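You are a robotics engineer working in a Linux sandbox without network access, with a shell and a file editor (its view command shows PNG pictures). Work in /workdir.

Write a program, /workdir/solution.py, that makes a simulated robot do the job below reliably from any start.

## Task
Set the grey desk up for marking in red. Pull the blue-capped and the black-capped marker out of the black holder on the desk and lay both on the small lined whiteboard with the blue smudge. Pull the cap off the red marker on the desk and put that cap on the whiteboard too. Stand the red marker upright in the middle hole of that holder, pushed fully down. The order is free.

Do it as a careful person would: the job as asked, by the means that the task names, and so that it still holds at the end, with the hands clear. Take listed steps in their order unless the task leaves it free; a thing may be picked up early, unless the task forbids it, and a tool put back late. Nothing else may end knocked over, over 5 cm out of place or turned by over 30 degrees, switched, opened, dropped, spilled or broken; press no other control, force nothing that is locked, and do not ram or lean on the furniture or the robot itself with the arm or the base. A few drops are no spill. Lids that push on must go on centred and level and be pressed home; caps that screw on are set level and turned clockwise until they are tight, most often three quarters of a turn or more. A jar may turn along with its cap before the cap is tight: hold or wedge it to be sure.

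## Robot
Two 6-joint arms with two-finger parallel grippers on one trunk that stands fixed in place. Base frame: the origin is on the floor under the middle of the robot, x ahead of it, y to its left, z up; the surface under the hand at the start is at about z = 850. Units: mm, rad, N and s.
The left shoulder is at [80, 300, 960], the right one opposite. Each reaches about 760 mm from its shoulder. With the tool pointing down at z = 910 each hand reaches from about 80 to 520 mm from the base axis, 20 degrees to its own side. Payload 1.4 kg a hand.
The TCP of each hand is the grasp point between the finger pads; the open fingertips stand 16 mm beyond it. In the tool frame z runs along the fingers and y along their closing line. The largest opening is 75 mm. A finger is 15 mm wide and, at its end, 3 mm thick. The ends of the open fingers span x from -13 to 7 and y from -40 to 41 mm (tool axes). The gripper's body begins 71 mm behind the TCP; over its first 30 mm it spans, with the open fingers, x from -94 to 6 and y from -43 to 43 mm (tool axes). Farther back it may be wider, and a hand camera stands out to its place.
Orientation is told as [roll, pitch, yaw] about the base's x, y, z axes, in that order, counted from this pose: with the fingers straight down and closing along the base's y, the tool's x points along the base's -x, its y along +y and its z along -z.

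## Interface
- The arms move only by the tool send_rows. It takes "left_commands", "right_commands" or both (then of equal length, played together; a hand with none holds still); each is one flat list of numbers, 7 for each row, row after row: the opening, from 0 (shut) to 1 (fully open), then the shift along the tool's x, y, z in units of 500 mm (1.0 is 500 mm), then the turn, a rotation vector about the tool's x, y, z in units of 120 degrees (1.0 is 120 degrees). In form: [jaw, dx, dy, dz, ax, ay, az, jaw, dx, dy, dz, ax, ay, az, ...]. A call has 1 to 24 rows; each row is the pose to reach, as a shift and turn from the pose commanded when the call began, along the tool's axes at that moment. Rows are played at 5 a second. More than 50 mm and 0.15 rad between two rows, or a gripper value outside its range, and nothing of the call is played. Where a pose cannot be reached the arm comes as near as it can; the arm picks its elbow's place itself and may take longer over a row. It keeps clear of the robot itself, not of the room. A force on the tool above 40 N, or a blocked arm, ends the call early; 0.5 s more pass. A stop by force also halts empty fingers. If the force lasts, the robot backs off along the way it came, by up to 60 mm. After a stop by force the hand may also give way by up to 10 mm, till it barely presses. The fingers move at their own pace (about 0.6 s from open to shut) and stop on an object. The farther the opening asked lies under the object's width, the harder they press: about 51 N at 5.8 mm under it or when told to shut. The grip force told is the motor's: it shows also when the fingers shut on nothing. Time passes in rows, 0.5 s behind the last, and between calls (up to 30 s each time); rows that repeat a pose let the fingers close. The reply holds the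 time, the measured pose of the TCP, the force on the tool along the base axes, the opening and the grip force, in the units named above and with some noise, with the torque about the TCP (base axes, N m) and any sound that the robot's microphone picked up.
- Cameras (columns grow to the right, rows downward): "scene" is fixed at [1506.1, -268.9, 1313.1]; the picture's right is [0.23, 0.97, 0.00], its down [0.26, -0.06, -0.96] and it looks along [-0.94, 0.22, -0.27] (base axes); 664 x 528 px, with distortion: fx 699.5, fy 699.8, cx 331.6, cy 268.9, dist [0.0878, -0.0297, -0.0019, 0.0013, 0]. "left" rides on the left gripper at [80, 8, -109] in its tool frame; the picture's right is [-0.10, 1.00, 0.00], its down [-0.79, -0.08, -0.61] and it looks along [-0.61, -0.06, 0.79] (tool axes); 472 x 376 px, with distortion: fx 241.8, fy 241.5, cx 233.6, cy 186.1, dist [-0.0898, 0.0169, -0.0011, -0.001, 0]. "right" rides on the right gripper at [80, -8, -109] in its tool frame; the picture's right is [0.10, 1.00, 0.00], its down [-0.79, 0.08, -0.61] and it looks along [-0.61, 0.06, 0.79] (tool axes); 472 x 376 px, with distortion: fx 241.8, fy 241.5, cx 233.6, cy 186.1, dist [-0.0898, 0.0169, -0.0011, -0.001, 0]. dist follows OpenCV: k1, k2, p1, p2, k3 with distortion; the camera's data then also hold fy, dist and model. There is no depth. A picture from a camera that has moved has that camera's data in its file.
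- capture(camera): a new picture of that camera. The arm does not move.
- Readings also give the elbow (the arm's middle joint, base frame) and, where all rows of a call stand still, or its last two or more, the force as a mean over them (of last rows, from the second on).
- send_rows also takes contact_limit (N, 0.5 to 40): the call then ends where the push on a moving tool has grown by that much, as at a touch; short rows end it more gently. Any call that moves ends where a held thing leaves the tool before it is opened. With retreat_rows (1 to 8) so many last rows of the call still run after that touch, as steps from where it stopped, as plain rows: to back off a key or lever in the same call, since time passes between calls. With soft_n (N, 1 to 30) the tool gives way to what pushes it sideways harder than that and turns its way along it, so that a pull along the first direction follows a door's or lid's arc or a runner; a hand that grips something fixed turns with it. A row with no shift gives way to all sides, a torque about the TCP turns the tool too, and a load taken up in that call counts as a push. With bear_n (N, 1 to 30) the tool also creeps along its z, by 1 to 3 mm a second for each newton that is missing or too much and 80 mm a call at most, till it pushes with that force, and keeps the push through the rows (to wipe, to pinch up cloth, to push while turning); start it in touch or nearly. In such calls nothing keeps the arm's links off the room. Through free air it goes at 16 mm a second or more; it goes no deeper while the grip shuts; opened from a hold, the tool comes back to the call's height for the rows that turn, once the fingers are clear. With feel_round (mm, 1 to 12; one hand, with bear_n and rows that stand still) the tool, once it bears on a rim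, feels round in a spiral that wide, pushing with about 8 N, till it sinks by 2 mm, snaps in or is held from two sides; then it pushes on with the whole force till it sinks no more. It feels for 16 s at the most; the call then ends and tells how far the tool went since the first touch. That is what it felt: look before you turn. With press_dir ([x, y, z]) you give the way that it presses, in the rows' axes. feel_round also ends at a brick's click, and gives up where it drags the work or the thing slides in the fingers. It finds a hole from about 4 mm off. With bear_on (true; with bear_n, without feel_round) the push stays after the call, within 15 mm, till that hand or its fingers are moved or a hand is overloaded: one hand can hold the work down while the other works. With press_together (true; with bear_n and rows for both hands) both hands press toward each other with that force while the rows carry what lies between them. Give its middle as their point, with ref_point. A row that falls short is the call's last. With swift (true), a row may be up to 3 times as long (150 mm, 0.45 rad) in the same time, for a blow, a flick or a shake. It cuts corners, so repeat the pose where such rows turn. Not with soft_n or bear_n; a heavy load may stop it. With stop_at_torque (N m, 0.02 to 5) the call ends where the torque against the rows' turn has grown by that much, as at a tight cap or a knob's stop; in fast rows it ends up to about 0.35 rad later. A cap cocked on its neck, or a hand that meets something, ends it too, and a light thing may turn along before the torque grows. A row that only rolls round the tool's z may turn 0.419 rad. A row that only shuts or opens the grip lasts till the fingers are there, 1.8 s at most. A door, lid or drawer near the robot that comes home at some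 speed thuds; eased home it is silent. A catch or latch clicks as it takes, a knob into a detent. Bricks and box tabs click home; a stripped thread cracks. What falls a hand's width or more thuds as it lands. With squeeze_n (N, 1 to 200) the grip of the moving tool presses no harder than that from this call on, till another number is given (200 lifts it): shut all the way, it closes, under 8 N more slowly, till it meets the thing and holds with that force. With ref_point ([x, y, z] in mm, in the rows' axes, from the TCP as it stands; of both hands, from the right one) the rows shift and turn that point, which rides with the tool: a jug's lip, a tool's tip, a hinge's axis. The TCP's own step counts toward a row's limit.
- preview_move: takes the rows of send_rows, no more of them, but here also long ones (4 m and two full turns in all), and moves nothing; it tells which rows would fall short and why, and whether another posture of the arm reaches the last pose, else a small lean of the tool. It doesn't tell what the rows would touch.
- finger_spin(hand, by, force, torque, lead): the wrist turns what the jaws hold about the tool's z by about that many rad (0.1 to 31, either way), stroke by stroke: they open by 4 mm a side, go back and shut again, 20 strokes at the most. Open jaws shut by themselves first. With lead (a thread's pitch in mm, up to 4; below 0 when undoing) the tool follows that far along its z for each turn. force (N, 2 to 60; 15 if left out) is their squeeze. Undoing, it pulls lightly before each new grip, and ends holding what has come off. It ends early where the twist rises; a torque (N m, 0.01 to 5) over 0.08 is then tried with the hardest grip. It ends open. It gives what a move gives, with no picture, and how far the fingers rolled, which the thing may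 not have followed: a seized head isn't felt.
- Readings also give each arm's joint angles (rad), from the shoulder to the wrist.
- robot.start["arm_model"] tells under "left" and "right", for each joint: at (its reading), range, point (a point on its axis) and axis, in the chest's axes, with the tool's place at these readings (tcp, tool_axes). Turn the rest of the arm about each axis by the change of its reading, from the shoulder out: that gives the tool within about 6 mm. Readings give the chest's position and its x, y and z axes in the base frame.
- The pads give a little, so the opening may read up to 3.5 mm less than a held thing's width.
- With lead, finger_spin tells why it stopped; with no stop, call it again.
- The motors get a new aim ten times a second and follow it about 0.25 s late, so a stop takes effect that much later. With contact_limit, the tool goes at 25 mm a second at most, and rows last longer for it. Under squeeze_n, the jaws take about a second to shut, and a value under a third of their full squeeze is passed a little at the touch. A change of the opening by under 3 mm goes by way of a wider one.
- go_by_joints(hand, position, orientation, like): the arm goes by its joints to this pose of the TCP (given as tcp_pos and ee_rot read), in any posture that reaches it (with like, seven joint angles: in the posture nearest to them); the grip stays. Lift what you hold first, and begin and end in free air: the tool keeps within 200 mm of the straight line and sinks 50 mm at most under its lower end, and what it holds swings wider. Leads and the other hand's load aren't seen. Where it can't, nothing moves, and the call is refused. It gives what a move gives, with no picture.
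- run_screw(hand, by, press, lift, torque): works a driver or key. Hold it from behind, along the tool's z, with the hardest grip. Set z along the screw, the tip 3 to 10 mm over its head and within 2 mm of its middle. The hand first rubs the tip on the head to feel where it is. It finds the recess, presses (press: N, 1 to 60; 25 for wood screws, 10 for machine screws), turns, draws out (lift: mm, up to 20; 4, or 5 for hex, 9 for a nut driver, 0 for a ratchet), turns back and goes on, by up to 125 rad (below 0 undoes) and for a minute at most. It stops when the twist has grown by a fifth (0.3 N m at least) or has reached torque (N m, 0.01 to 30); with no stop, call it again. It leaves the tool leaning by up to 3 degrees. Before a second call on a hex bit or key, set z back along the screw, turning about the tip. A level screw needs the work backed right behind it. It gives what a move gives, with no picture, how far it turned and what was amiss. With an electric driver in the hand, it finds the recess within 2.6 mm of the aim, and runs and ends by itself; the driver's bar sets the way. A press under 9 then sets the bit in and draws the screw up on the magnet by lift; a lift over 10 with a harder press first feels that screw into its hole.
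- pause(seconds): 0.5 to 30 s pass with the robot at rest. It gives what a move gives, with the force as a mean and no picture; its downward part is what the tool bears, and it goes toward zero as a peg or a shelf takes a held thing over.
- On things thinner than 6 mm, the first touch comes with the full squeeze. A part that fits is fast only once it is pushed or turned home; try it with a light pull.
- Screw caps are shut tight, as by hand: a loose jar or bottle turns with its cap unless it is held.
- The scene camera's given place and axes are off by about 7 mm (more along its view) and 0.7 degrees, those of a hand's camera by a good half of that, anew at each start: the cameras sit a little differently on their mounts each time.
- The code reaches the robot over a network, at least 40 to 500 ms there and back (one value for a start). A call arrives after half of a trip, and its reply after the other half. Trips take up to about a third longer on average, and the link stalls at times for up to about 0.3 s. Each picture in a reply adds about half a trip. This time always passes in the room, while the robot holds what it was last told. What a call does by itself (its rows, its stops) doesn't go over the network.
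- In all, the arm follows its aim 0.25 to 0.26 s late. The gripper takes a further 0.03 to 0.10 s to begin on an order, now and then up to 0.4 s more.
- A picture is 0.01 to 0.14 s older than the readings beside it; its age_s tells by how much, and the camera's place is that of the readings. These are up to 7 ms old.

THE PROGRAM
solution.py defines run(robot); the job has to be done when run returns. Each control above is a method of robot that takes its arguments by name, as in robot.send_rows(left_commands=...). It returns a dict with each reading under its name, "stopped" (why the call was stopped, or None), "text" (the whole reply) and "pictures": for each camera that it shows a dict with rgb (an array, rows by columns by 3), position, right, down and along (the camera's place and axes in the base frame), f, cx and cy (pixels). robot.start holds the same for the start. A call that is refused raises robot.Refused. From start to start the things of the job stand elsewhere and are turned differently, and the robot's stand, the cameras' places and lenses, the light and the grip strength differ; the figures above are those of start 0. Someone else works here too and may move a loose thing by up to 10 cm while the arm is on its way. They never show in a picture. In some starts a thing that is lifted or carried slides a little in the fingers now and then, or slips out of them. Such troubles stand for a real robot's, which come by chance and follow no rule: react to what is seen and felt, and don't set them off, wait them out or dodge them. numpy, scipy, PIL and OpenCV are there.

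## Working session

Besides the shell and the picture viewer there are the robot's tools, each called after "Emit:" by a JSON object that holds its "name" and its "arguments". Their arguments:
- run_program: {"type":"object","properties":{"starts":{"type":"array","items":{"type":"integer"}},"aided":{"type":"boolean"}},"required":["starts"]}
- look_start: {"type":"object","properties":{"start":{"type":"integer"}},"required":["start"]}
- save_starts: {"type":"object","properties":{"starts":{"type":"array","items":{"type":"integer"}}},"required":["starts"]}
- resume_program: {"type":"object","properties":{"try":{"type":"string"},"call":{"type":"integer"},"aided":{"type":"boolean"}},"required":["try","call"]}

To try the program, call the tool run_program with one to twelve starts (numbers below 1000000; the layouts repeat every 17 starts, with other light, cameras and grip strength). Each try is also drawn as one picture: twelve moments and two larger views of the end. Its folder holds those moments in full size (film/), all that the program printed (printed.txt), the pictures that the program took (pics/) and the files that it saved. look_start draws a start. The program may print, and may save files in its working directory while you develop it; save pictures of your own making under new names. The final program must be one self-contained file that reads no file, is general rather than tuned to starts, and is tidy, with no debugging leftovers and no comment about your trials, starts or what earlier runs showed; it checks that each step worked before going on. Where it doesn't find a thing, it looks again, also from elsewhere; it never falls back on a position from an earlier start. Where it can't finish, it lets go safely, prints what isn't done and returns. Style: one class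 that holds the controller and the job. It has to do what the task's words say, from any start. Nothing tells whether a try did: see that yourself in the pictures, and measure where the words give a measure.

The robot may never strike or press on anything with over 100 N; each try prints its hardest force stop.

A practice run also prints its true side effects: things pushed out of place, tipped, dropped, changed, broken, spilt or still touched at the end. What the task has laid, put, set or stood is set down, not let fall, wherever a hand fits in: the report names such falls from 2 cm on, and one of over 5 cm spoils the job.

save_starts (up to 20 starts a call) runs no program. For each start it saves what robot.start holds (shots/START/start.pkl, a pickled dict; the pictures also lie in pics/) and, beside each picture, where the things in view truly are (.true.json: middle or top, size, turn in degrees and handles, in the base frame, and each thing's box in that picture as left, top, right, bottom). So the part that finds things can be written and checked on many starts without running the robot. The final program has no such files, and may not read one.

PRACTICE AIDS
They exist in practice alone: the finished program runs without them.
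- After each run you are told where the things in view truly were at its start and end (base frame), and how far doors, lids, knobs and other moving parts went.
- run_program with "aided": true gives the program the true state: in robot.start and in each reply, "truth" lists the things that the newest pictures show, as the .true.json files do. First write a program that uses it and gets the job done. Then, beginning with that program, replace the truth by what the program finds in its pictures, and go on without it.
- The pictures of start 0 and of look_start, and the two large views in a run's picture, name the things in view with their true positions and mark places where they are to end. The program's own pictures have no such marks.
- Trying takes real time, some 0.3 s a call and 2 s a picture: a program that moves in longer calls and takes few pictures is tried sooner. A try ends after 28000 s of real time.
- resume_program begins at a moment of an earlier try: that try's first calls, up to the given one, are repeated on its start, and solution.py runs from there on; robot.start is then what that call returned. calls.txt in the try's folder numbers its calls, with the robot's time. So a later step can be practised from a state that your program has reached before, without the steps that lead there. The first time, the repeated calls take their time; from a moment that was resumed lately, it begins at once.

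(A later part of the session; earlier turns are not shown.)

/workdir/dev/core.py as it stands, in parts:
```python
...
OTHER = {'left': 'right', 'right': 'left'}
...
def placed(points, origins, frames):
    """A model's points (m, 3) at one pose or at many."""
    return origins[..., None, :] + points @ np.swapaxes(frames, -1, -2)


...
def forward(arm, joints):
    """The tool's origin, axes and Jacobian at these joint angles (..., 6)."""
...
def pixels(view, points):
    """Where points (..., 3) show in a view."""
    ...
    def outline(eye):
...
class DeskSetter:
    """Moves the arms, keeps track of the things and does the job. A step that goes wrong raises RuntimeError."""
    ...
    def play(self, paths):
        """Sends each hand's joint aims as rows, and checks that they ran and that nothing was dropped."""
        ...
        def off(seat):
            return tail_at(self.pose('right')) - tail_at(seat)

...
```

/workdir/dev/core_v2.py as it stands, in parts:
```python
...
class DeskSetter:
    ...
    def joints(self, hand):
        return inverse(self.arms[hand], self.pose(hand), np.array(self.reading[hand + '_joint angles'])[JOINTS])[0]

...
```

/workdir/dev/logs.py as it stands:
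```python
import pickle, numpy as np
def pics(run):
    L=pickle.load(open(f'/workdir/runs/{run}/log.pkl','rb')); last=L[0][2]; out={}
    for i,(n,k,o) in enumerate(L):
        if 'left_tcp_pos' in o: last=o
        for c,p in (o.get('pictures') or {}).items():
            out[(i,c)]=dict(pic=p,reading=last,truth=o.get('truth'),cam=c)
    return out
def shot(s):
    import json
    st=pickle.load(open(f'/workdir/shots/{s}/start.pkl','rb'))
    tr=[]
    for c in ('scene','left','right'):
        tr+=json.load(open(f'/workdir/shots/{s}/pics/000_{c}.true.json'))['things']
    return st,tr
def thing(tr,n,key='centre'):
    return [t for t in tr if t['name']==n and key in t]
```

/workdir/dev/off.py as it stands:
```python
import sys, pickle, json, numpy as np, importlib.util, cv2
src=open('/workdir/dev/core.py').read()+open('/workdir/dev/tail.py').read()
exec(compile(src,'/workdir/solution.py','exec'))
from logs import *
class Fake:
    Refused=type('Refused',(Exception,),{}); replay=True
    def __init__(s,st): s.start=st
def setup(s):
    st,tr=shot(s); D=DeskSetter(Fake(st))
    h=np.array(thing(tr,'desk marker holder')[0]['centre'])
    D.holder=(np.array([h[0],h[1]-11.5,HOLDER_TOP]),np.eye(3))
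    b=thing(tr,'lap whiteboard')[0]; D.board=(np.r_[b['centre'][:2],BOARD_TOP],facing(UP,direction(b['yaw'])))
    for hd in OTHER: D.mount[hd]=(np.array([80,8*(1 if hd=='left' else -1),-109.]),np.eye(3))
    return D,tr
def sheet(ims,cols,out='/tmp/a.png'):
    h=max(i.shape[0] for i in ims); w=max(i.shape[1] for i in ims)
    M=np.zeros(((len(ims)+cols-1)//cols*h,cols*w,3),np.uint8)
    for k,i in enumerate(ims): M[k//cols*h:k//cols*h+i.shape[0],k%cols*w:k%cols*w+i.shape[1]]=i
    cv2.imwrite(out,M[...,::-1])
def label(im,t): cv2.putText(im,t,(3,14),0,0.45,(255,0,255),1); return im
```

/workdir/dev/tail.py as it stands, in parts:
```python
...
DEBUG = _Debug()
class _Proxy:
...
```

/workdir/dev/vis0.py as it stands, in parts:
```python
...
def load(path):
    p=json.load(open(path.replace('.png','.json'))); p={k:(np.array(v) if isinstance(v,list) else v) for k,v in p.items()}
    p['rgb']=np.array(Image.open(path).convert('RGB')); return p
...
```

```bash
cd /workdir/runs; grep -h 'wrist\|mount' 013_*/debug.txt | cut -c1-200; echo; sed -n '/===== lay black/,$p' 013_start98/debug.txt | head -70 | cut -c1-190
```

```text
[0] mount left [  77.19    3.86 -108.25] 0.91
[0] mount right [  79.69   -8.82 -110.84] 0.91
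[9] wrist right [ 3.37 -1.53  3.81  2.83 -9.8 ] misses [ 0.63 -0.48  0.47 -0.01 -0.24  0.2  -0.5   0.16  0.05  0.14  0.17 -0.13]
[12] wrist right [  3.54  -1.45   3.8    3.91 -10.74] misses [ 0.44 -0.44  0.41 -0.22 -0.14  0.19 -0.71  0.17 -0.07 -0.06  0.27 -0.14  1.23 -0.31  0.1   0.09 -0.11 -0.08 -0.6   0.24  0.44  0.3   0.06 
[16] wrist left [ 1.12 -1.94 -3.18 -0.09 -0.56] misses [ 0.49 -0.18  0.42  0.48 -0.13  0.28 -0.5   0.16 -0.1  -0.25  0.21 -0.31]
[19] wrist left [ 1.04 -1.63 -3.06  5.28  1.89] misses [-0.3  -0.56  0.47  0.7  -0.4   0.46 -1.39 -0.3  -0.06 -0.04 -0.06 -0.13  0.62  0.07  0.17  0.42 -0.17  0.35  1.09  1.02 -0.8  -3.38  3.89 -2.31]
[0] mount left [  77.16    7.05 -110.31] 0.90
[0] mount right [  82.    -10.22 -107.81] 0.90
[9] wrist right [ 1.93 -3.26  2.53 -3.8   7.53] misses [ 0.16  0.02  0.73 -0.2   1.16 -0.25 -0.29  0.22 -0.03 -0.06 -0.7   0.01]
[12] wrist right [ 2.08 -3.34  2.33 -4.81  8.13] misses [ 0.39 -0.09  0.63 -0.32  1.29 -0.07 -0.28 -0.03 -0.16 -0.18 -0.57  0.19 -0.04  0.1   0.87  0.03  0.99 -0.45 -0.22  0.28  0.19  0.27 -0.53  0.09
[16] wrist left [ 4.34  2.5  -2.26 16.49 -5.11] misses [-0.41  0.87  0.25  1.91 -0.85  1.17  4.16 -1.26 -3.73 -1.04  4.02 -0.7 ]
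[19] wrist left [ 4.14  1.41 -2.79  9.29 -3.66] misses [ 0.11 -0.21  0.68  0.93 -0.57  0.42  5.43 -2.21 -3.91 -1.98  4.3  -1.47  0.17  0.6   0.01  0.9  -0.34  0.59 -0.73  0.57 -0.01 -0.26  0.57  0.16]
[0] mount left [  83.86    8.28 -114.94] 0.89
[0] mount right [  74.78   -6.84 -109.2 ] 0.91
[9] wrist right [-0.79 -2.14  1.06  1.29  7.96] misses [-0.43  0.33  0.69 -0.13  2.39  0.26  0.48 -0.07  0.28 -0.29 -0.36  0.21]
[12] wrist right [-0.62 -2.19  1.16  2.2   7.75] misses [-0.69  0.22  0.54 -0.19  2.62  0.21  0.25 -0.17  0.14 -0.35 -0.13  0.16  0.01  0.29  0.37 -0.07  0.8   0.35  0.45 -0.09  0.61 -0.01 -0.41 -0.07
[16] wrist left [-2.52 -1.4   1.59 -1.85 -3.65] misses [-0.34 -0.13 -0.83 -0.5   0.2   0.22  0.27  0.01 -0.84  0.49 -0.74  0.21]
[19] wrist left [-2.88 -1.45  1.61 -0.66 -4.03] misses [-0.5  -0.29 -0.46 -0.78 -0.16  0.23  0.16 -0.19 -0.84  0.22 -1.11  0.21 -0.28  0.12 -0.31  0.43  0.35  0.4   0.63  0.21 -0.47  0.11  0.05  0.11]
[0] mount left [  74.61    8.17 -103.62] 0.91
[0] mount right [  76.3    -7.37 -108.03] 0.91
[9] wrist right [-2.55  0.82  2.36 24.   -1.19] misses [ 0.76 -0.29  0.54  0.01  0.79  0.19 -0.25  0.25  0.17 -0.09 -0.09 -0.27]
[12] wrist right [-2.61  1.    2.4  25.03 -0.62] misses [ 0.61 -0.45  0.66 -0.06  0.63  0.09 -0.25  0.13  0.17 -0.17 -0.25 -0.38  0.55 -0.12  0.57 -0.14  1.77 -0.03 -0.43  0.41  0.2   0.14 -0.19 -0.21
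[16] wrist left [-0.94  0.98  2.65  5.37 -3.85] misses [ -0.93   0.25   0.14   0.27   0.65   0.63   1.41 -10.12  -0.73  -0.06  -0.43  -0.08]
[19] wrist left [-1.18  0.89  2.2   0.36 -3.51] misses [ -0.13  -0.19   0.36   0.21   0.36   0.25   2.62 -10.42  -0.63  -0.13  -0.72  -0.45  -0.22   0.15   0.13   0.47   0.11   0.54  -0.67   0.3   -0.
[0] mount left [  72.76    6.26 -106.34] 0.93
[0] mount right [  79.52   -8.14 -110.85] 0.90
[21] wrist right [  3.95  -0.17  -0.68  10.94 -13.65] misses [ 0.32 -0.37  0.27  0.21 -0.    0.38]
[24] wrist right [  3.98  -0.1   -0.54  12.46 -15.63] misses [ 0.16 -0.02  0.24  0.19  0.04  0.24  0.18 -0.38  0.14 -0.03  0.01  0.3 ]
[27] wrist right [  3.95   0.08  -0.55  14.61 -15.22] misses [-0.06 -0.1   0.2   0.09 -0.13  0.18 -0.03 -0.47  0.14 -0.13 -0.17  0.24  0.5   0.17  0.17  0.09  0.36  0.31]
[31] wrist left [ 1.34  0.8  -3.68 -5.8  -1.98] misses [-0.19 -0.07  0.5  -0.17  0.03  0.11]
[34] wrist left [ 1.4   0.85 -3.74 -4.73 -2.95] misses [-0.4   0.18  0.51 -0.07  0.08  0.08  0.23 -0.29 -0.02 -0.11  0.03  0.16]
[37] wrist left [ 1.4   0.85 -3.74 -4.73 -2.95] misses [-0.4   0.18  0.51 -0.07  0.08  0.08  0.23 -0.29 -0.02 -0.11  0.03  0.16]
[40] wrist left [ 1.36  0.78 -3.76 -5.04 -2.67] misses [-0.32  0.08  0.5  -0.15  0.06  0.04  0.3  -0.41 -0.04 -0.19  0.02  0.13 -0.15  0.23 -0.46  0.04  0.02  0.09]
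[0] mount left [  76.78   -0.45 -110.86] 0.89
[0] mount right [  83.93   -9.95 -111.9 ] 0.80
[9] wrist right [-0.19  0.98 -0.07  4.73 -9.56] misses [-0.37  0.02  0.46 -0.01  0.91  0.43  0.56 -0.31  0.23  0.08 -0.25  0.19]
[12] wrist right [-0.16  1.08 -0.09  4.6  -9.9 ] misses [-0.31  0.03  0.48 -0.13  0.87  0.4   0.66 -0.31  0.17 -0.03 -0.28  0.16 -0.53  0.17  0.49  0.09  1.04  0.33  0.37 -0.2   0.35  0.06 -0.2   0.15
[16] wrist left [-6.07  4.61  4.95 10.22  0.14] misses [-0.78  0.97 -0.27  1.22  0.63  1.93  1.61 -0.96 -2.13 -3.99 -0.95 -2.61]
[19] wrist left [-6.27  3.7   3.61  2.82  0.03] misses [-0.36  0.03 -0.1   1.13  0.51  0.58  3.44 -1.38 -2.05 -4.1  -1.01 -3.95 -0.33 -0.05 -0.31  0.5   0.37  0.34 -0.09  1.48  0.01 -5.92 -0.35  0.36]

[78] ===== lay black on the whiteboard
[79] board_ 0.54 [455.13 299.96 849.32] 6.68
[79] board_ 0.49 [446.19 301.7  847.72] 5.78
[80] holder 0.37 [548.3  -33.79 910.14] -0.70
[80] holder 0.36 [540.71 -32.47 907.34] -2.15
[81] holder 0.35 [541.11 -32.56 907.48] -2.11
[81] standing black [0.93 0.46 0.46]
[83] travel left [ 457.21   -7.58 1031.68] err [-1.22  1.23 -3.64] route 51 33.67 65.54
[84] close_in black 1.00 0.75 [551.39 -70.67 957.18] [ 0.   -0.01  1.  ] skew [ 0.39 -0.4   0.12]
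[85] steer left [510.66 -39.61 974.28] err [-0.06  0.28  0.72] 0.00
[86] close_in black 0.98 0.73 [553.14 -67.85 956.49] [-0.   -0.01  1.  ] skew [-0.27 -0.41 -1.21]
[87] steer left [546.35 -62.65 959.29] err [-0.07 -1.16  0.55] 0.00
[88] close_in black 0.85 0.64 [553.04 -68.71 956.58] [-0.01 -0.01  1.  ] skew [-0.5  -0.23 -0.58]
[89] steer left [546.24 -63.52 959.36] err [-0.19 -1.26 -0.72] 0.02
        T black marker [551.0, -69.0, 998.0] yaw -52.0 tilt 1
[91] steer left [ 546.32  -64.65 1014.15] err [ 0.56  0.33 -3.7 ] 0.00
        T black marker [509.0, -37.0, 1017.0] yaw -52.0 tilt 0
[92] steer left [ 505.65  -32.18 1027.55] err [-0.19  1.26  0.89] 0.00
[93] board_ 0.50 [458.49 298.91 850.23] 6.69
[93] board_ 0.46 [438.52 303.27 846.17] 5.21
[94] grip black 0.81 0.58 [-1.49  0.09  9.28] [-0.94 -0.   -0.33] was [0. 0. 9.] [-0.95 -0.   -0.31]
        T black marker [386.0, 289.0, 905.0] yaw -25.0 tilt 88
        T black marker [377.0, 293.0, 896.0] yaw -32.0 tilt 91
[96] travel left [379.7  299.23 905.74] err [-0.44  0.34 -0.56] route 61 33.70 40.53
[97] board_ 0.51 [454.14 300.51 848.85] 6.79
[97] board_ 0.53 [457.65 299.29 850.08] 6.65
[98] grip black 0.84 0.53 [ 8.52 -0.31 16.5 ] [-0.76  0.01 -0.65] was [-1.49  0.    9.28] [-0.94 -0.   -0.33]
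        T black marker [387.0, 298.0, 897.0] yaw -63.0 tilt 112
[99] travel left [387.98 307.19 903.32] err [ 0.01  1.05 -1.1 ] route 29 11.47 224.64
[100] board_ 0.45 [457.73 299.23 849.91] 6.73
[100] board_ 0.47 [477.35 313.3  872.86] 95.93
[101] grip black 0.85 0.37 [10.01 -0.43 18.5 ] [-0.62  0.02 -0.78] was [ 8.52 -0.   16.5 ] [-0.76  0.   -0.65]
Could not lay black on the whiteboard: there is no room to lay black down.
        T black marker [388.0, 299.0, 922.0] yaw -64.0 tilt 112
[102] steer left [388.   308.24 927.22] err [1.71 0.89 1.72] 0.01
[102] ===== lay black on the whiteboard
[103] board_ 0.46 [452.45 321.86 862.82] 96.82
[103] board_ 0.46 [451.79 322.02 862.57] 96.84
[104] grip black 0.84 0.38 [10.13 -0.44 17.79] [-0.62  0.02 -0.79] was [10.01 -0.   18.5 ] [-0.62  0.   -0.78]
Could not lay black on the whiteboard: there is no room to lay black down.
[104] ===== lay black on the whiteboard
[105] board_ 0.47 [451.29 322.23 862.42] 96.87
[105] board_ 0.47 [451.53 322.15 862.51] 96.86
[106] grip black 0.84 0.38 [10.44 -0.42 17.39] [-0.61  0.02 -0.79] was [10.13 -0.   17.79] [-0.62  0.   -0.79]
Could not lay black on the whiteboard: there is no room to lay black down.
[106] ===== put black down
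[107] grip black 0.84 0.37 [10.6  -0.41 17.07] [-0.61  0.02 -0.79] was [10.44 -0.   17.39] [-0.61  0.   -0.79]
Could not put black down: there is no room to lay black down.
[107] ===== pull the cap off red
[108] holder 0.48 [549.71 -34.1  910.64] -0.71
[109] holder 0.48 [549.6  -34.08 910.6 ] -0.73
[109] standing red [0. 0. 0.]
        T black marker [441.0, 299.0, 969.0] yaw -16.0 tilt 17
[110] travel left [440. 300. 980.] err [-3.21 -2.31 -1.31] route 46 34.24 240.54
[111] travel right [ 411.07  -69.52 1029.96] err [ 0.76 -1.15 -1.96] route 6 97.71 119.66
[112] lying red 0.98 0.79 [473.81 -84.32 856.05] [-0.01  1.    0.01]
[114] travel right [466.1  -73.57 910.  ] err [-0.09 -0.66  1.02] route 0 36.81 33.21
[115] close_in red 1.00 0.78 [470.93 -78.93 858.05] [-0.01  1.    0.02] skew [ 0.07 -0.01 -0.  ]
[116] steer right [467.87 -72.85 879.66] err [ 1.13  0.33 -1.37] 0.03
[117] close_in red 1.00 0.59 [470.62 -77.77 857.83] [-0.01  1.    0.03] skew [-0.97 -0.33 -0.19]
[118] steer right [468.2  -72.56 874.61] err [-0.16 -0.28 -0.94] 0.02
[120] steer right [468.16 -73.13 869.77] err [0.2 0.4 1.2] 0.02
[121] steer right [468.16 -73.13 865.77] err [0.3  0.49 4.9 ] 0.00
        T red marker [463.0, -79.0, 889.0] yaw 1.0 tilt 90
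[123] steer right [463.56 -67.2  904.89] err [-1.16 -0.93 -0.23] 0.00
[124] grip red 0.97 0.70 [ 3.44 -0.46 12.51] [-0.99 -0.   -0.14] was [ 2.96  0.   10.47] [-0.99 -0.   -0.16]
        T black marker [522.0, 307.0, 861.0] yaw -82.0 tilt 89
        T red marker [448.0, 2.0, 1034.0] yaw -63.0 tilt 1
[126] travel right [ 445.49  -11.02 1045.19] err [1.88 0.32 0.56] route 55 32.64 36.82
[127] grip red 0.97 0.62 [ 2.86 -0.13 14.23] [-0.99 -0.   -0.17] was [ 3.44 -0.   12.51] [-0.99 -0.   -0.14]
```

```bash
cd /workdir/dev; python3 replay.py 98 94,98,101 2 | tail -3
```

```text
[101] grip black 0.85 0.37 [10.01 -0.43 18.5 ] [-0.62  0.02 -0.78] was [ 8.52 -0.   16.5 ] [-0.76  0.   -0.65]
Could not lay black on the whiteboard: there is no room to lay black down.
ended at 101
```

View /tmp/a.png

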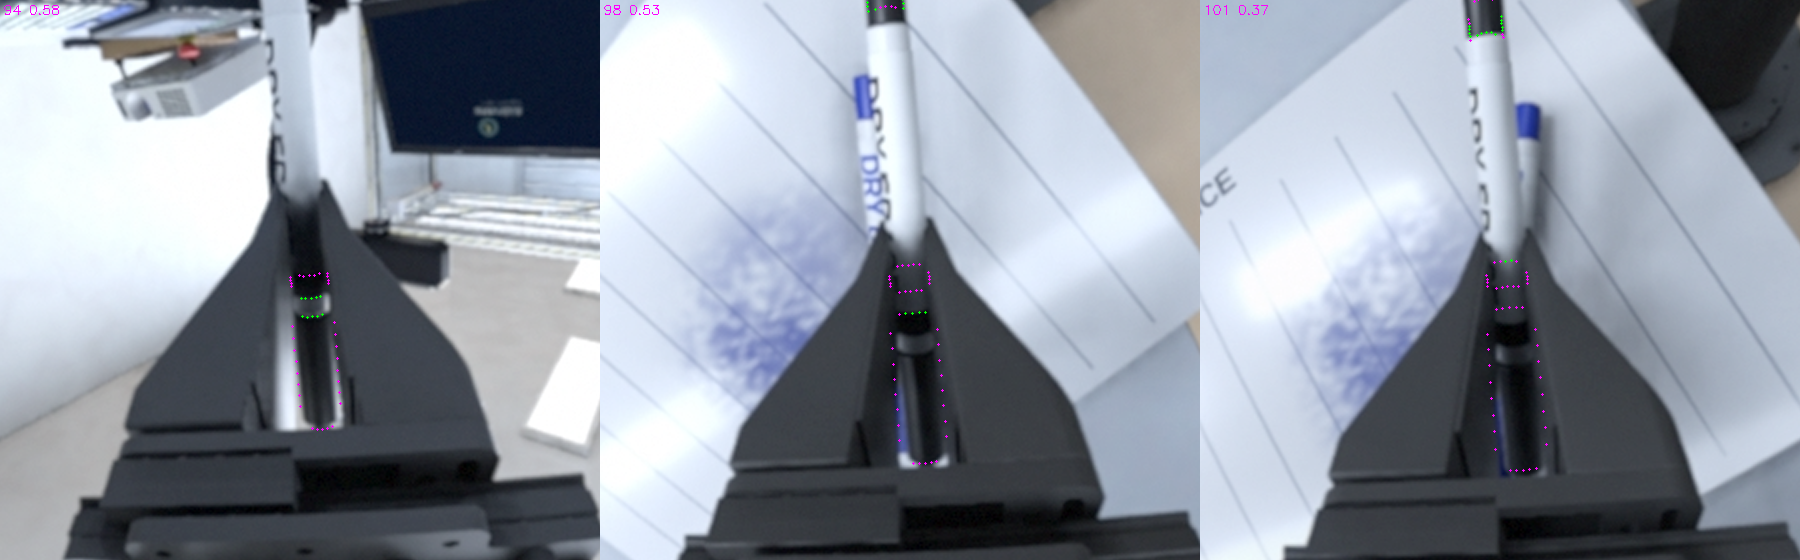

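```bash
cd /workdir/dev; cat > rp.py <<'E'
"""rp.py [scale] START:calls[:outline] ... : best fit of each outline at these calls, whole picture"""
from off import *
import off, glob
S=float(sys.argv[1]); ims=[]
for arg in sys.argv[2:]:
    st,calls,*kind=arg.split(':'); want=[int(a) for a in calls.split(',')]
    run=sorted(glob.glob('/workdir/runs/*_start%s'%st))[-1]
    L=pickle.load(open(run+'/log.pkl','rb')); best={}
    def draw(n,views,outline,poses,seen,match):
        for v,e,p in zip(views,seen,poses):
            for k in want:
                if L[k][0]=='capture' and any(v.rgb is q['rgb'] for q in L[k][2]['pictures'].values()):
                    key=(k,outline.__name__)
                    if match>best.get(key,(0,))[0]: best[key]=(match,pixels(v,placed(e.points,*p)),e.strength)
    DEBUG.draw=draw; DEBUG.out=open('/dev/null','w')
    class Replay(Fake):
        i=0
        def __getattr__(s,name):
            def call(**k):
                s.i+=1
                if s.i>=len(L) or L[s.i][0]!=name or (name=='capture' and L[s.i][1]!=k) or s.i>max(want)+1: raise KeyboardInterrupt
                return L[s.i][2]
            return call
    try: DeskSetter(off._Proxy(Replay(L[0][2]))).run()
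    except KeyboardInterrupt: print('ended at',DEBUG.n)
    for k in want:
        rgb=next(iter(L[k][2]['pictures'].values()))['rgb']; s=S*472/rgb.shape[1]
        im=cv2.resize(rgb,None,fx=s,fy=s,interpolation=cv2.INTER_CUBIC); t='%s:%d'%(st,k)
        for (kk,name),(m,uv,w) in best.items():
            if kk==k:
                t+=' %s %.2f'%(name[:5],m)
                for u,x in zip(uv,w): cv2.circle(im,tuple(np.int32(np.round((u+.5)*s-.5))),1,(0,200,0) if x>.3 else (255,0,255),-1)
        ims.append(label(im,t))
sheet(ims,3)
E
python3 rp.py 1.25 105:15 102:15 99:15,18 98:8,9
```

```text
ended at 16
ended at 16
ended at 19
ended at 10
```

View /tmp/a.png

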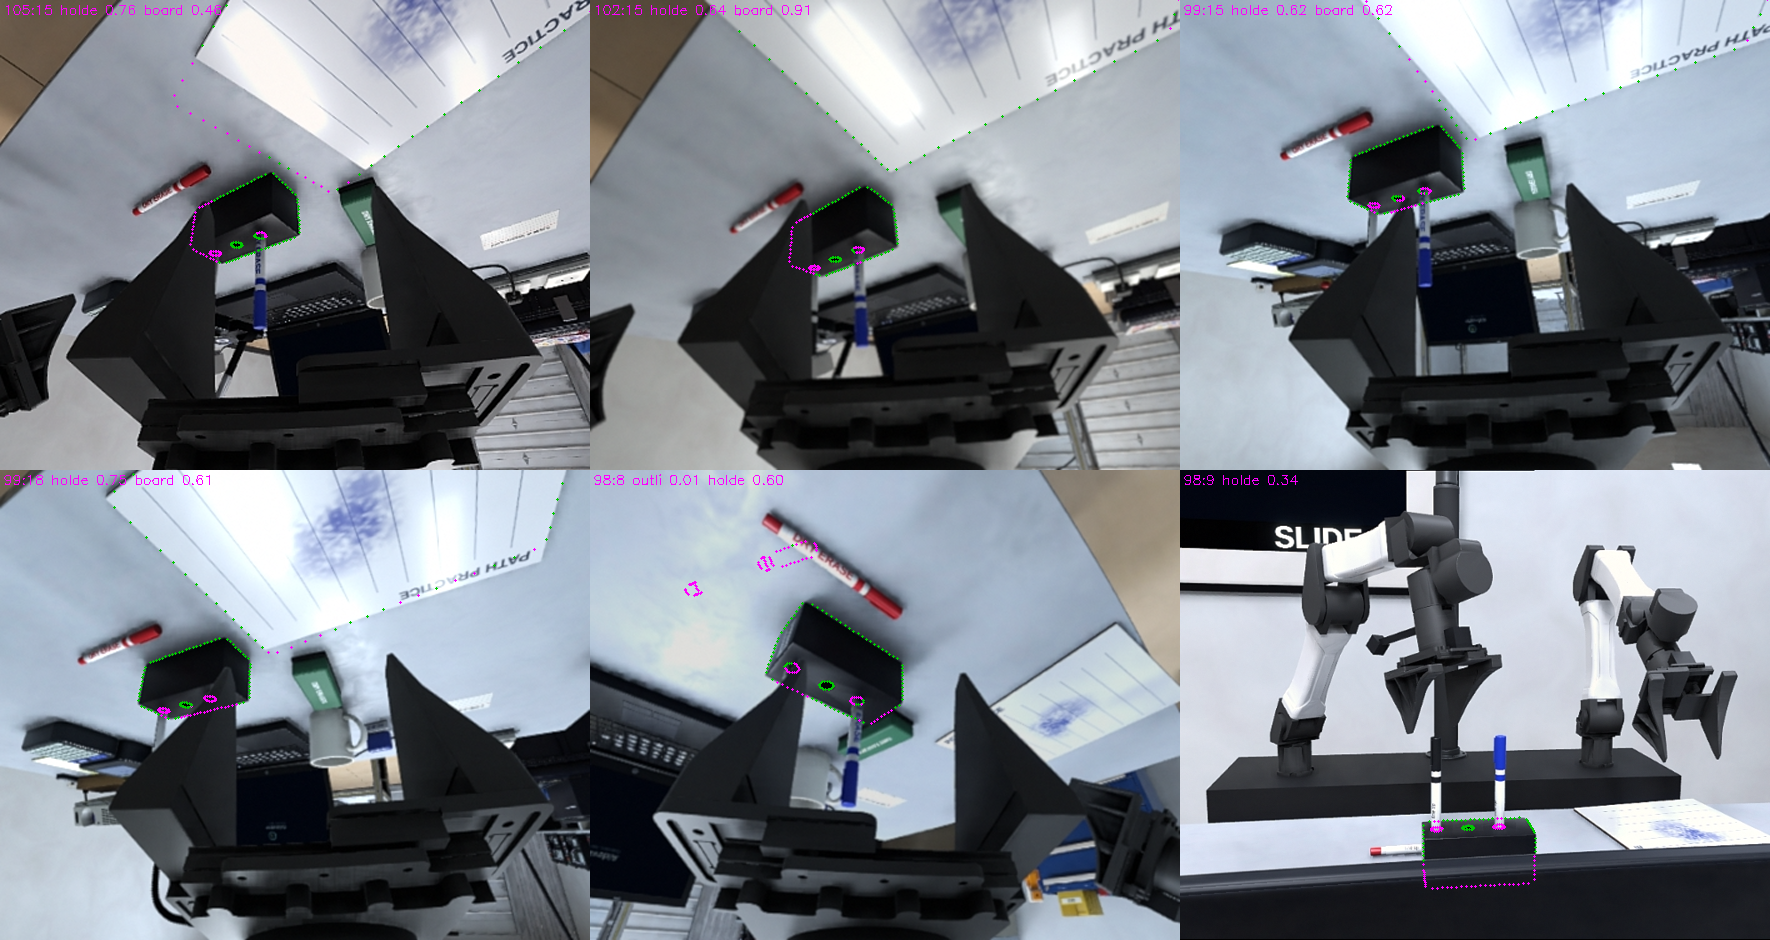

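```bash
cd /workdir/dev; cat > calls.py <<'E'
"""calls.py START first last: aims and readings of calls"""
from off import *
import glob
run=sorted(glob.glob('/workdir/runs/*_start%s'%sys.argv[1]))[-1]
L=pickle.load(open(run+'/log.pkl','rb'))
for n in range(int(sys.argv[2]),int(sys.argv[3])+1):
    name,k,o=L[n]
    if name!='send_rows': continue
    for h in OTHER:
        if h+'_commands' in k:
            r=np.array(k[h+'_commands']).reshape(-1,7)
            print(n,h,'t',o['t'],'rows',len(r),'last',(r[-1,1:4]*500).round(),(r[-1,4:]*120).round(),'pos',np.round(o[h+'_tcp_pos']),'q',np.round(o[h+'_joint angles'],2),'F',np.round(o[h+'_wrist_force']),(o['stopped'] or '')[:50])
E
sed -n '/===== lay black/,$p' ../runs/013_start99/debug.txt | head -24 | cut -c1-170; python3 calls.py 99 55 64; grep -n -B12 -m1 'blocked' ../runs/013_start102/debug.txt | cut -c1-170; python3 calls.py 102 105 112
```

```text
[50] ===== lay black on the whiteboard
[51] board_ 0.92 [547.87 174.35 855.18] -87.11
[52] holder 0.77 [659.04 -80.97 915.93] -0.77
[53] holder 0.77 [659.26 -80.97 916.07] -0.76
[53] standing black [0.95 0.51 0.51]
[56] travel left [ 569.47  -60.85 1024.66] err [-0.34 -0.82 -2.39] route 0 30.32 59.30
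[57] close_in black 1.00 0.76 [ 658.73 -117.56  956.68] [ 0.   -0.02  1.  ] skew [ 0.73 -0.08  0.03]
[58] steer left [614.66 -88.92 972.85] err [-1.31 -2.11  2.76] 0.00
[59] close_in black 0.98 0.62 [ 657.41 -119.31  955.56] [ 0.02 -0.02  1.  ] skew [ 0.79 -0.79  0.92]
[60] steer left [ 650.16 -114.58  961.64] err [-0.55  1.21 -9.53] 0.00
[61] close_in black 0.87 0.46 [ 677.82 -131.35  954.32] [0.01 0.   1.  ] skew [ 0.48 -1.7  -0.23]
[62] steer left [ 670.53 -126.49  960.25] err [ -9.41   6.72 -25.21] 6.45
   !! [63] stopped in row 2 (left hand): the arm was blocked; the commanded pose is now the measured one
Could not lay black on the whiteboard: a move ended early (stopped in row 2 (left hand): the arm was blocked; the commanded pose is now the measured one).
   !! [64] stopped in row 6 (left hand): the arm was blocked; the commanded pose is now the measured one
Could not back off: a move ended early (stopped in row 6 (left hand): the arm was blocked; the commanded pose is now the measured one).
[64] ===== lay black on the whiteboard
[65] board_ 0.91 [547.31 174.41 854.81] -87.07
[66] holder 0.75 [657.05 -80.8  914.64] -0.88
[67] travel left [440. 300. 980.] err [ 0.41  0.06 -2.57] route 27 67.85 25.37
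[69] travel right [ 505.34 -132.16 1018.58] err [ 0.04  0.09 -3.52] route 3 96.57 115.88
[70] lying black 0.81 0.23 [778.31 -95.98 860.47] [-1.   -0.07 -0.02]
[70] holder 0.64 [651.42 -81.82 913.15] -0.36
[70] standing black [0.94 0.   0.62]
55 left t 90.3 rows 24 last [237. -98.  44.] [ 45. -44. 120.] pos [582. -38. 982.] q [ 0.55  0.62  0.    1.44 -0.1   1.48  0.02] F [ 4. -1.  1.] 
56 left t 91.6 rows 2 last [-15. -14.   3.] [ 0. -4.  6.] pos [582. -54. 995.] q [ 0.58  0.61  0.    1.45 -0.18  1.5  -0.06] F [1. 1. 0.] 
58 left t 94.5 rows 5 last [40.  4. 69.] [-1.  2.  1.] pos [626. -83. 949.] q [ 0.59  0.89  0.    1.15 -0.13  1.52 -0.08] F [-11.   8.   0.] 
60 left t 96.9 rows 4 last [-1.  3. 45.] [-1.  0. -0.] pos [ 661. -105.  926.] q [ 0.59  1.18  0.    0.67  0.09  1.53 -0.08] F [-5.  3.  0.] 
62 left t 99.2 rows 2 last [11.  4. 19.] [ 1. -1. -0.] pos [ 673. -112.  908.] q [ 0.58  1.33  0.    0.44  0.16  1.51 -0.08] F [-2.  1.  0.] 
63 left t 101.2 rows 2 last [-4. -0. -3.] [ 0. -0. -0.] pos [ 679. -116.  943.] q [ 0.58  1.31  0.    0.42  0.11  1.51 -0.08] F [ 7. -4. -2.] stopped in row 2 (left hand): the arm was blocked;
64 left t 104.0 rows 6 last [ -9.  -2. -54.] [-0. -1.  0.] pos [636. -86. 995.] q [ 0.58  0.85  0.    1.15 -0.24  1.5  -0.08] F [-11.   7.  -0.] stopped in row 6 (left hand): the arm was blocked;
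133-[98] travel right [ 444.84  -12.65 1047.04] err [-0.69  0.35 -1.85] route 51 35.19 55.49
134-[99] grip red 0.98 0.62 [ 3.24 -0.33 15.91] [-0.97 -0.   -0.25] was [ 3.59 -0.   14.93] [-0.97 -0.   -0.24]
135-[100] travel left [ 404.62   96.53 1066.06] err [ 0.25  0.3  -3.05] route 0 93.99 69.91
136-[101] close_in red 1.00 0.82 [ 455.41   -4.68 1039.61] [-0.02  0.03  1.  ] skew [-0.33 -0.14  0.05]
137-[102] steer left [ 432.94   42.85 1095.18] err [-0.56 -1.08  3.  ] 0.00
138-[103] close_in red 0.84 0.69 [ 454.26   -5.41 1041.85] [-0.03  0.03  1.  ] skew [0.48 0.71 0.79]
139-[104] steer left [ 450.25    1.87 1095.06] err [-1.4   0.5  -1.45] 0.00
140-[105] close_in red 0.84 0.45 [ 453.12   -5.59 1041.94] [-0.02  0.03  1.  ] skew [0.78 0.28 1.28]
141-[106] steer left [ 449.73    1.55 1095.21] err [ 0.52 -0.14 -0.66] 0.00
142-[108] pull 4 2.18
143-[109] pull 6 3.74
144-[110] pull 8 5.29
145:   !! [111] stopped in row 3 (left hand): the arm was blocked; the commanded pose is now the measured one
106 left t 189.3 rows 1 last [1. 0. 1.] [-0.  1.  0.] pos [ 431.    3. 1113.] q [ 0.45 -0.01  0.    2.08 -0.48  0.89 -0.  ] F [-6.  4. -3.] 
107 left t 190.8 rows 2 last [0. 0. 0.] [ 0. -0. -0.] pos [ 431.    3. 1113.] q [ 0.45 -0.01  0.    2.08 -0.47  0.88 -0.01] F [-3.  1. -0.] 
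108 left t 192.3 rows 3 last [-28.  -1.  -0.] [ 0. -4.  3.] pos [ 431.    3. 1115.] q [ 0.45 -0.01  0.    2.07 -0.47  0.89 -0.01] F [-2.  1. -3.] 
108 right t 192.3 rows 3 last [26.  5.  1.] [-1.  3.  3.] pos [ 449.   -5. 1051.] q [ 0.45  0.1   0.    2.   -0.24  0.89 -0.26] F [2. 1. 2.] 
109 left t 193.8 rows 3 last [-14.   0.   0.] [ 0. -2.  2.] pos [ 431.    2. 1115.] q [ 0.46 -0.01  0.    2.07 -0.46  0.89 -0.02] F [ 0.  1. -4.] 
109 right t 193.8 rows 3 last [13.  2.  1.] [-0.  2.  1.] pos [ 448.   -4. 1050.] q [ 0.45  0.1   0.    2.   -0.25  0.88 -0.26] F [-2. -1.  2.] 
110 left t 195.3 rows 3 last [-14.   0.   0.] [ 0. -2.  2.] pos [ 431.    2. 1115.] q [ 0.46 -0.01  0.    2.06 -0.45  0.89 -0.02] F [-1.  1. -8.] 
110 right t 195.3 rows 3 last [13.  2.  1.] [-0.  2.  1.] pos [ 448.   -4. 1048.] q [ 0.45  0.1   0.    2.01 -0.26  0.88 -0.26] F [2. 1. 7.] 
111 left t 197.3 rows 3 last [-14.   0.   0.] [ 0. -2.  2.] pos [ 430.    3. 1112.] q [ 0.46 -0.01  0.    2.06 -0.44  0.89 -0.02] F [-1.  0.  0.] stopped in row 3 (left hand): the arm was blocked;
111 right t 197.3 rows 3 last [13.  2.  1.] [-0.  2.  1.] pos [ 448.   -4. 1050.] q [ 0.45  0.1   0.    2.01 -0.27  0.88 -0.25] F [0. 1. 1.] stopped in row 3 (left hand): the arm was blocked;
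112 left t 198.8 rows 2 last [0. 0. 0.] [ 0. -0. -0.] pos [ 431.    3. 1112.] q [ 0.46 -0.01  0.    2.06 -0.44  0.89 -0.02] F [-1.  1.  0.] 
```

```bash
cd /workdir/dev; cp core.py core_v3.py; cat > p12.py <<'E'
"""joint aims of every call, by replay"""
from off import *
import off, glob
out=[]
for run in sorted(glob.glob('/workdir/runs/%s_*'%sys.argv[2]))[int(sys.argv[1])::2]:
    L=pickle.load(open(run+'/log.pkl','rb')); DEBUG.out=open('/dev/null','w')
    class Replay(Fake):
        i=0
        def __getattr__(s,name):
            def call(**k):
                s.i+=1
                if s.i>=len(L) or L[s.i][0]!=name: raise KeyboardInterrupt
                return L[s.i][2]
            return call
    R=Replay(L[0][2]); D=DeskSetter(R); play=D.play
    def hook(paths):
        n=max(map(len,paths.values()))
        for f in range(0,n,24):
            part={h:p[f:f+24] for h,p in paths.items()}; before={h:(D.motors[h].aim,D.joints[h]) for h in part}
            try: play(part)
            finally:
                for h,p in part.items(): out.append((run[-8:],R.i,h,before[h][0],before[h][1],np.array(p),D.joints[h],D.reading['stopped'],D.reading['text'],D.reading['t'],D.motors[h]))
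    D.play=hook; off.print=lambda *a,**k:None
    try: D.run()
    except KeyboardInterrupt: pass
pickle.dump(out,open('/tmp/w/aims%s.pkl'%sys.argv[1],'wb'))
E
export OMP_NUM_THREADS=1; (python3 p12.py 0 013 >/dev/null &  python3 p12.py 1 013 >/dev/null; wait)
cat > p13.py <<'E'
from off import *
A=sum((pickle.load(open('/tmp/w/aims%d.pkl'%i,'rb')) for i in (0,1)),[])
rows=[]
for run,n,h,a0,q0,p,q,stop,text,t,m in A:
    st=np.abs(np.diff(np.vstack([a0,p]),axis=0)).max(0); e=p[-1]-q; d=np.linalg.norm(forward(m,p[-1])[0]-forward(m,q)[0])
    rows.append((run,n,h,len(p),st,e,d,(stop or '')[:18]+(' reach' if 'out of reach' in text else '')+(' pop' if 'pop' in text else ''),p[:,2].min()))
def show(r): print(r[0],r[1],r[2][0],r[3],'step',r[4],'err',r[5],'%.0f mm'%r[6],'elb %.2f'%r[8],r[7])
print('stops'); [show(r) for r in rows if r[7] and 'pop' not in r[7]]
print('largest steps'); [show(r) for r in sorted(rows,key=lambda r:-r[4][2])[:14]]
print('largest errs'); [show(r) for r in sorted([r for r in rows if not r[7]],key=lambda r:-r[6])[:24]]
E
python3 p13.py
```

```text
stops
start102 111 l 3 step [0.   0.   0.   0.01 0.   0.  ] err [ 0.   -0.04 -0.05 -0.13  0.    0.01] 71 mm elb 2.01 stopped in row 3 (
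start102 111 r 3 step [0.   0.   0.   0.01 0.   0.  ] err [-0.    0.04  0.03  0.13  0.02 -0.02] 58 mm elb 2.04 stopped in row 3 (
start102 131 l 3 step [0.   0.   0.   0.01 0.   0.  ] err [-0.   -0.04 -0.04 -0.1  -0.01  0.01] 56 mm elb 2.04 stopped in row 3 (
start102 131 r 3 step [0.   0.   0.   0.01 0.   0.  ] err [-0.    0.04  0.03  0.1   0.02 -0.02] 52 mm elb 2.02 stopped in row 3 (
start102 149 l 3 step [0.   0.   0.   0.01 0.   0.  ] err [ 0.   -0.05 -0.04 -0.11 -0.01  0.02] 64 mm elb 2.02 stopped in row 3 (
start102 149 r 3 step [0.   0.   0.   0.01 0.   0.  ] err [ 0.    0.04  0.04  0.1   0.03 -0.02] 55 mm elb 2.02 stopped in row 3 (
_start99 63 l 2 step [0.   0.17 0.3  0.18 0.   0.  ] err [-0.    0.01  0.04  0.01 -0.01  0.  ] 25 mm elb 0.16 stopped in row 2 (
_start99 64 l 6 step [0.   0.12 0.22 0.1  0.   0.  ] err [ 0.    0.06 -0.04  0.05  0.   -0.  ] 30 mm elb 0.64 stopped in row 6 (
_start99 80 l 2 step [0.   0.2  0.4  0.23 0.   0.01] err [-0.   -0.17  0.25 -0.13 -0.01  0.01] 35 mm elb 0.21  reach
_start99 148 l 4 step [0.   0.23 0.49 0.21 0.   0.  ] err [ 0.01  0.04 -0.04  0.06  0.01 -0.  ] 24 mm elb 0.65 stopped in row 4 (
_start99 307 l 14 step [0.04 0.08 0.16 0.1  0.02 0.03] err [ 0.01 -0.14  0.21 -0.13 -0.01 -0.01] 19 mm elb 0.52  reach
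_start99 310 l 15 step [0.03 0.09 0.16 0.11 0.02 0.03] err [-0.   -0.01 -0.04  0.07  0.02  0.  ] 10 mm elb 0.41 stopped in row 15 
_start99 320 l 13 step [0.02 0.1  0.18 0.12 0.05 0.06] err [-0.01  0.01 -0.01  0.03  0.    0.  ] 4 mm elb 0.51 stopped in row 13 
largest steps
_start99 79 l 2 step [0.01 0.26 0.5  0.26 0.01 0.  ] err [-0.   -0.06  0.08 -0.06 -0.01 -0.  ] 24 mm elb 0.20 
_start99 148 l 4 step [0.   0.23 0.49 0.21 0.   0.  ] err [ 0.01  0.04 -0.04  0.06  0.01 -0.  ] 24 mm elb 0.65 stopped in row 4 (
_start99 62 l 2 step [0.01 0.23 0.4  0.18 0.02 0.  ] err [-0.01  0.19 -0.39  0.17 -0.01  0.  ] 6 mm elb 0.04 
_start99 80 l 2 step [0.   0.2  0.4  0.23 0.   0.01] err [-0.   -0.17  0.25 -0.13 -0.01  0.01] 35 mm elb 0.21  reach
_start99 112 l 2 step [0.   0.2  0.39 0.23 0.01 0.  ] err [ 0.    0.01 -0.    0.01  0.01 -0.  ] 13 mm elb 0.26 
_start99 111 l 3 step [0.01 0.17 0.32 0.13 0.02 0.02] err [ 0.01  0.14 -0.28  0.12  0.01 -0.  ] 5 mm elb 0.08 
_start99 63 l 2 step [0.   0.17 0.3  0.18 0.   0.  ] err [-0.    0.01  0.04  0.01 -0.01  0.  ] 25 mm elb 0.16 stopped in row 2 (
_start99 81 l 6 step [0.   0.15 0.27 0.13 0.   0.  ] err [ 0.    0.02 -0.01  0.03  0.    0.  ] 13 mm elb 0.60 
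_start99 64 l 6 step [0.   0.12 0.22 0.1  0.   0.  ] err [ 0.    0.06 -0.04  0.05  0.   -0.  ] 30 mm elb 0.64 stopped in row 6 (
_start98 215 l 6 step [0.01 0.12 0.21 0.19 0.01 0.01] err [-0.   -0.01  0.01 -0.01 -0.   -0.  ] 1 mm elb 1.41 
_start98 319 l 6 step [0.01 0.12 0.21 0.19 0.01 0.01] err [-0.   -0.01  0.01 -0.01 -0.01 -0.01] 1 mm elb 1.42 
_start98 207 r 6 step [0.01 0.13 0.21 0.18 0.   0.01] err [-0.    0.01 -0.01  0.01  0.    0.  ] 2 mm elb 1.30 
_start98 225 l 6 step [0.01 0.12 0.21 0.19 0.01 0.01] err [-0.    0.01 -0.01  0.01  0.    0.  ] 3 mm elb 1.28 
_start98 212 l 6 step [0.01 0.12 0.21 0.19 0.01 0.01] err [-0.    0.01 -0.01  0.01  0.    0.  ] 2 mm elb 1.27 
largest errs
_start99 284 l 3 step [0.   0.   0.   0.01 0.   0.  ] err [-0.   -0.08 -0.01 -0.15 -0.01  0.02] 72 mm elb 1.93 
start105 109 l 3 step [0.   0.   0.   0.01 0.   0.  ] err [ 0.   -0.05 -0.05 -0.13 -0.    0.01] 71 mm elb 1.92 
start100 110 l 3 step [0.   0.   0.   0.01 0.   0.  ] err [ 0.   -0.04 -0.05 -0.13 -0.01  0.01] 68 mm elb 2.00 
_start98 139 l 3 step [0.   0.   0.   0.01 0.   0.  ] err [ 0.   -0.05 -0.05 -0.12 -0.    0.01] 66 mm elb 2.01 
start100 110 r 3 step [0.   0.   0.   0.01 0.   0.  ] err [-0.    0.04  0.04  0.11  0.01 -0.01] 58 mm elb 2.06 
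start105 108 l 3 step [0.   0.   0.   0.01 0.   0.  ] err [ 0.   -0.04 -0.05 -0.1  -0.    0.01] 58 mm elb 1.93 
_start99 283 l 3 step [0.   0.   0.   0.01 0.   0.  ] err [-0.   -0.07 -0.   -0.13 -0.01  0.02] 58 mm elb 1.94 
start104 105 l 3 step [0.   0.   0.   0.01 0.   0.  ] err [ 0.   -0.04 -0.04 -0.1  -0.    0.01] 56 mm elb 1.94 
start105 109 r 3 step [0.   0.   0.   0.01 0.   0.  ] err [-0.    0.04  0.04  0.12  0.01 -0.01] 55 mm elb 1.97 
start102 110 l 3 step [0.   0.   0.   0.01 0.   0.  ] err [-0.   -0.03 -0.04 -0.11 -0.    0.01] 54 mm elb 2.02 
start100 109 l 3 step [0.   0.   0.   0.01 0.   0.  ] err [ 0.01 -0.03 -0.05 -0.09 -0.    0.01] 54 mm elb 2.01 
_start98 139 r 3 step [0.   0.   0.   0.01 0.   0.  ] err [-0.    0.04  0.03  0.12  0.02 -0.01] 54 mm elb 2.16 
_start98 138 l 3 step [0.   0.   0.   0.01 0.   0.  ] err [ 0.   -0.04 -0.04 -0.09 -0.    0.01] 53 mm elb 2.03 
start102 167 l 3 step [0.   0.   0.   0.01 0.   0.  ] err [ 0.   -0.03 -0.03 -0.11 -0.    0.01] 52 mm elb 2.03 
start102 167 r 3 step [0.   0.   0.   0.01 0.   0.  ] err [-0.    0.04  0.03  0.1   0.02 -0.01] 51 mm elb 2.01 
_start99 284 r 3 step [0.   0.   0.   0.01 0.   0.  ] err [-0.01  0.03  0.04  0.11  0.01 -0.03] 48 mm elb 2.13 
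start102 206 r 4 step [0.   0.01 0.01 0.02 0.   0.  ] err [-0.    0.04  0.02  0.08 -0.   -0.  ] 48 mm elb 1.96 
start102 148 l 3 step [0.   0.   0.   0.01 0.   0.  ] err [ 0.   -0.04 -0.03 -0.08 -0.    0.01] 47 mm elb 2.04 
_start98 180 r 4 step [0.   0.01 0.01 0.02 0.   0.  ] err [0.   0.04 0.02 0.08 0.   0.  ] 47 mm elb 2.18 
start104 142 r 4 step [0.   0.01 0.01 0.02 0.   0.  ] err [ 0.    0.04  0.02  0.07 -0.   -0.  ] 46 mm elb 2.12 
start104 105 r 3 step [0.   0.   0.   0.01 0.   0.  ] err [-0.    0.04  0.03  0.09  0.01 -0.01] 46 mm elb 1.96 
start105 149 r 4 step [0.   0.01 0.01 0.02 0.   0.  ] err [ 0.    0.04  0.03  0.06  0.   -0.  ] 46 mm elb 2.12 
start100 109 r 3 step [0.   0.   0.   0.01 0.   0.  ] err [-0.    0.04  0.03  0.08  0.01 -0.  ] 45 mm elb 2.05 
start105 107 l 3 step [0.   0.   0.   0.01 0.   0.  ] err [ 0.   -0.03 -0.04 -0.07  0.    0.  ] 44 mm elb 1.94 
```

```bash
cd /workdir; cat > solution.py <<'E'
import numpy as np
PER={'left':np.array([-14,0,0,0,-1.9,1.6])/2,'right':np.array([13,2.3,.6,-.4,1.6,1.4])/2}
def rows(h,fs): return np.array([[0,*(f*PER[h][:3]/500),*(f*PER[h][3:]/120)] for f in fs]).ravel().tolist()
def show(o): print(o['t'],o['left_tcp_pos'],o['right_tcp_pos'],o['left_wrist_force'],o['right_wrist_force'],o['left_finger_gap'],o['right_finger_gap'],o['stopped'],[l for l in o['text'].split('\n') if 'heard' in l])
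def run(robot):
    show(robot.start)
    fs=np.linspace(0,17,18)[1:]
    show(robot.send_rows(left_commands=rows('left',fs),right_commands=rows('right',fs)))
    show(robot.pause(seconds=0.5))
E
```

```text
(no output)
```

Emit:
{"name": "resume_program", "arguments": {"try": "013_start102", "call": 107}}

```text
start 102: the program ran to its end; ended at 197 s after 2 calls; force stops 0; side effects: desk marker red is still touched; desk marker red/cap is still touched; picture: runs/014_start102/film.png
truly, at the start (base frame, mm): blue marker middle [600.0, -43.0, 948.0], turned -90.0 degrees; lap whiteboard middle [463.0, 185.0, 852.0], turned -92.0 degrees; black marker middle [600.0, -120.0, 948.0], turned -50.0 degrees; red marker middle [519.0, -134.0, 856.0], turned 0.0 degrees; lap whiteboard top [463.0, 185.0, 855.0], turned -92.0 degrees; desk marker holder second hole top [600.0, -81.0, 882.0], turned -90.0 degrees; marker cap middle [519.0, -78.0, 857.0], turned 0.0 degrees; marker cap middle [600.0, -120.0, 1004.0], turned -50.0 degrees; desk marker holder middle [600.0, -70.0, 881.0], turned -90.0 degrees; marker cap middle [600.0, -43.0, 1004.0], turned -90.0 degrees; board eraser middle [710.0, 65.0, 865.0], turned -6.0 degrees; board cleaner spray middle [720.0, 505.0, 962.0], turned 60.0 degrees
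truly, at the end (base frame, mm): blue marker middle [473.0, 195.0, 861.0], turned 160.0 degrees; lap whiteboard middle [464.0, 185.0, 852.0], turned -92.0 degrees; black marker middle [433.0, 218.0, 861.0], turned 168.0 degrees; red marker middle [427.0, -16.0, 934.0], turned -61.0 degrees; lap whiteboard top [464.0, 185.0, 855.0], turned -92.0 degrees; desk marker holder second hole top [601.0, -80.0, 882.0], turned -90.0 degrees; marker cap middle [460.0, -10.0, 1200.0], turned -63.0 degrees; marker cap middle [454.0, 142.0, 862.0], turned 160.0 degrees; desk marker holder middle [601.0, -69.0, 881.0], turned -90.0 degrees; marker cap middle [419.0, 163.0, 862.0], turned 168.0 degrees; board eraser middle [710.0, 65.0, 865.0], turned -6.0 degrees; mug middle [855.0, 50.0, 897.0], turned 110.0 degrees
190.8 [430.5, 2.9, 1113.1] [449.0, -5.1, 1052.0] [-2.5, 1.0, -0.5] [2.7, 2.5, 0.7] 11.9 9.8 None []
195.1 [436.4, -1.7, 1225.1] [432.4, -17.1, 952.9] [0.5, 0.3, -0.5] [-0.2, 0.0, 1.5] 11.9 9.8 None ['heard: pop']
196.5 [436.7, -1.3, 1226.4] [432.3, -17.1, 952.8] [-0.5, 0.5, -1.3] [0.2, 0.6, 1.7] 11.9 9.8 None []
```

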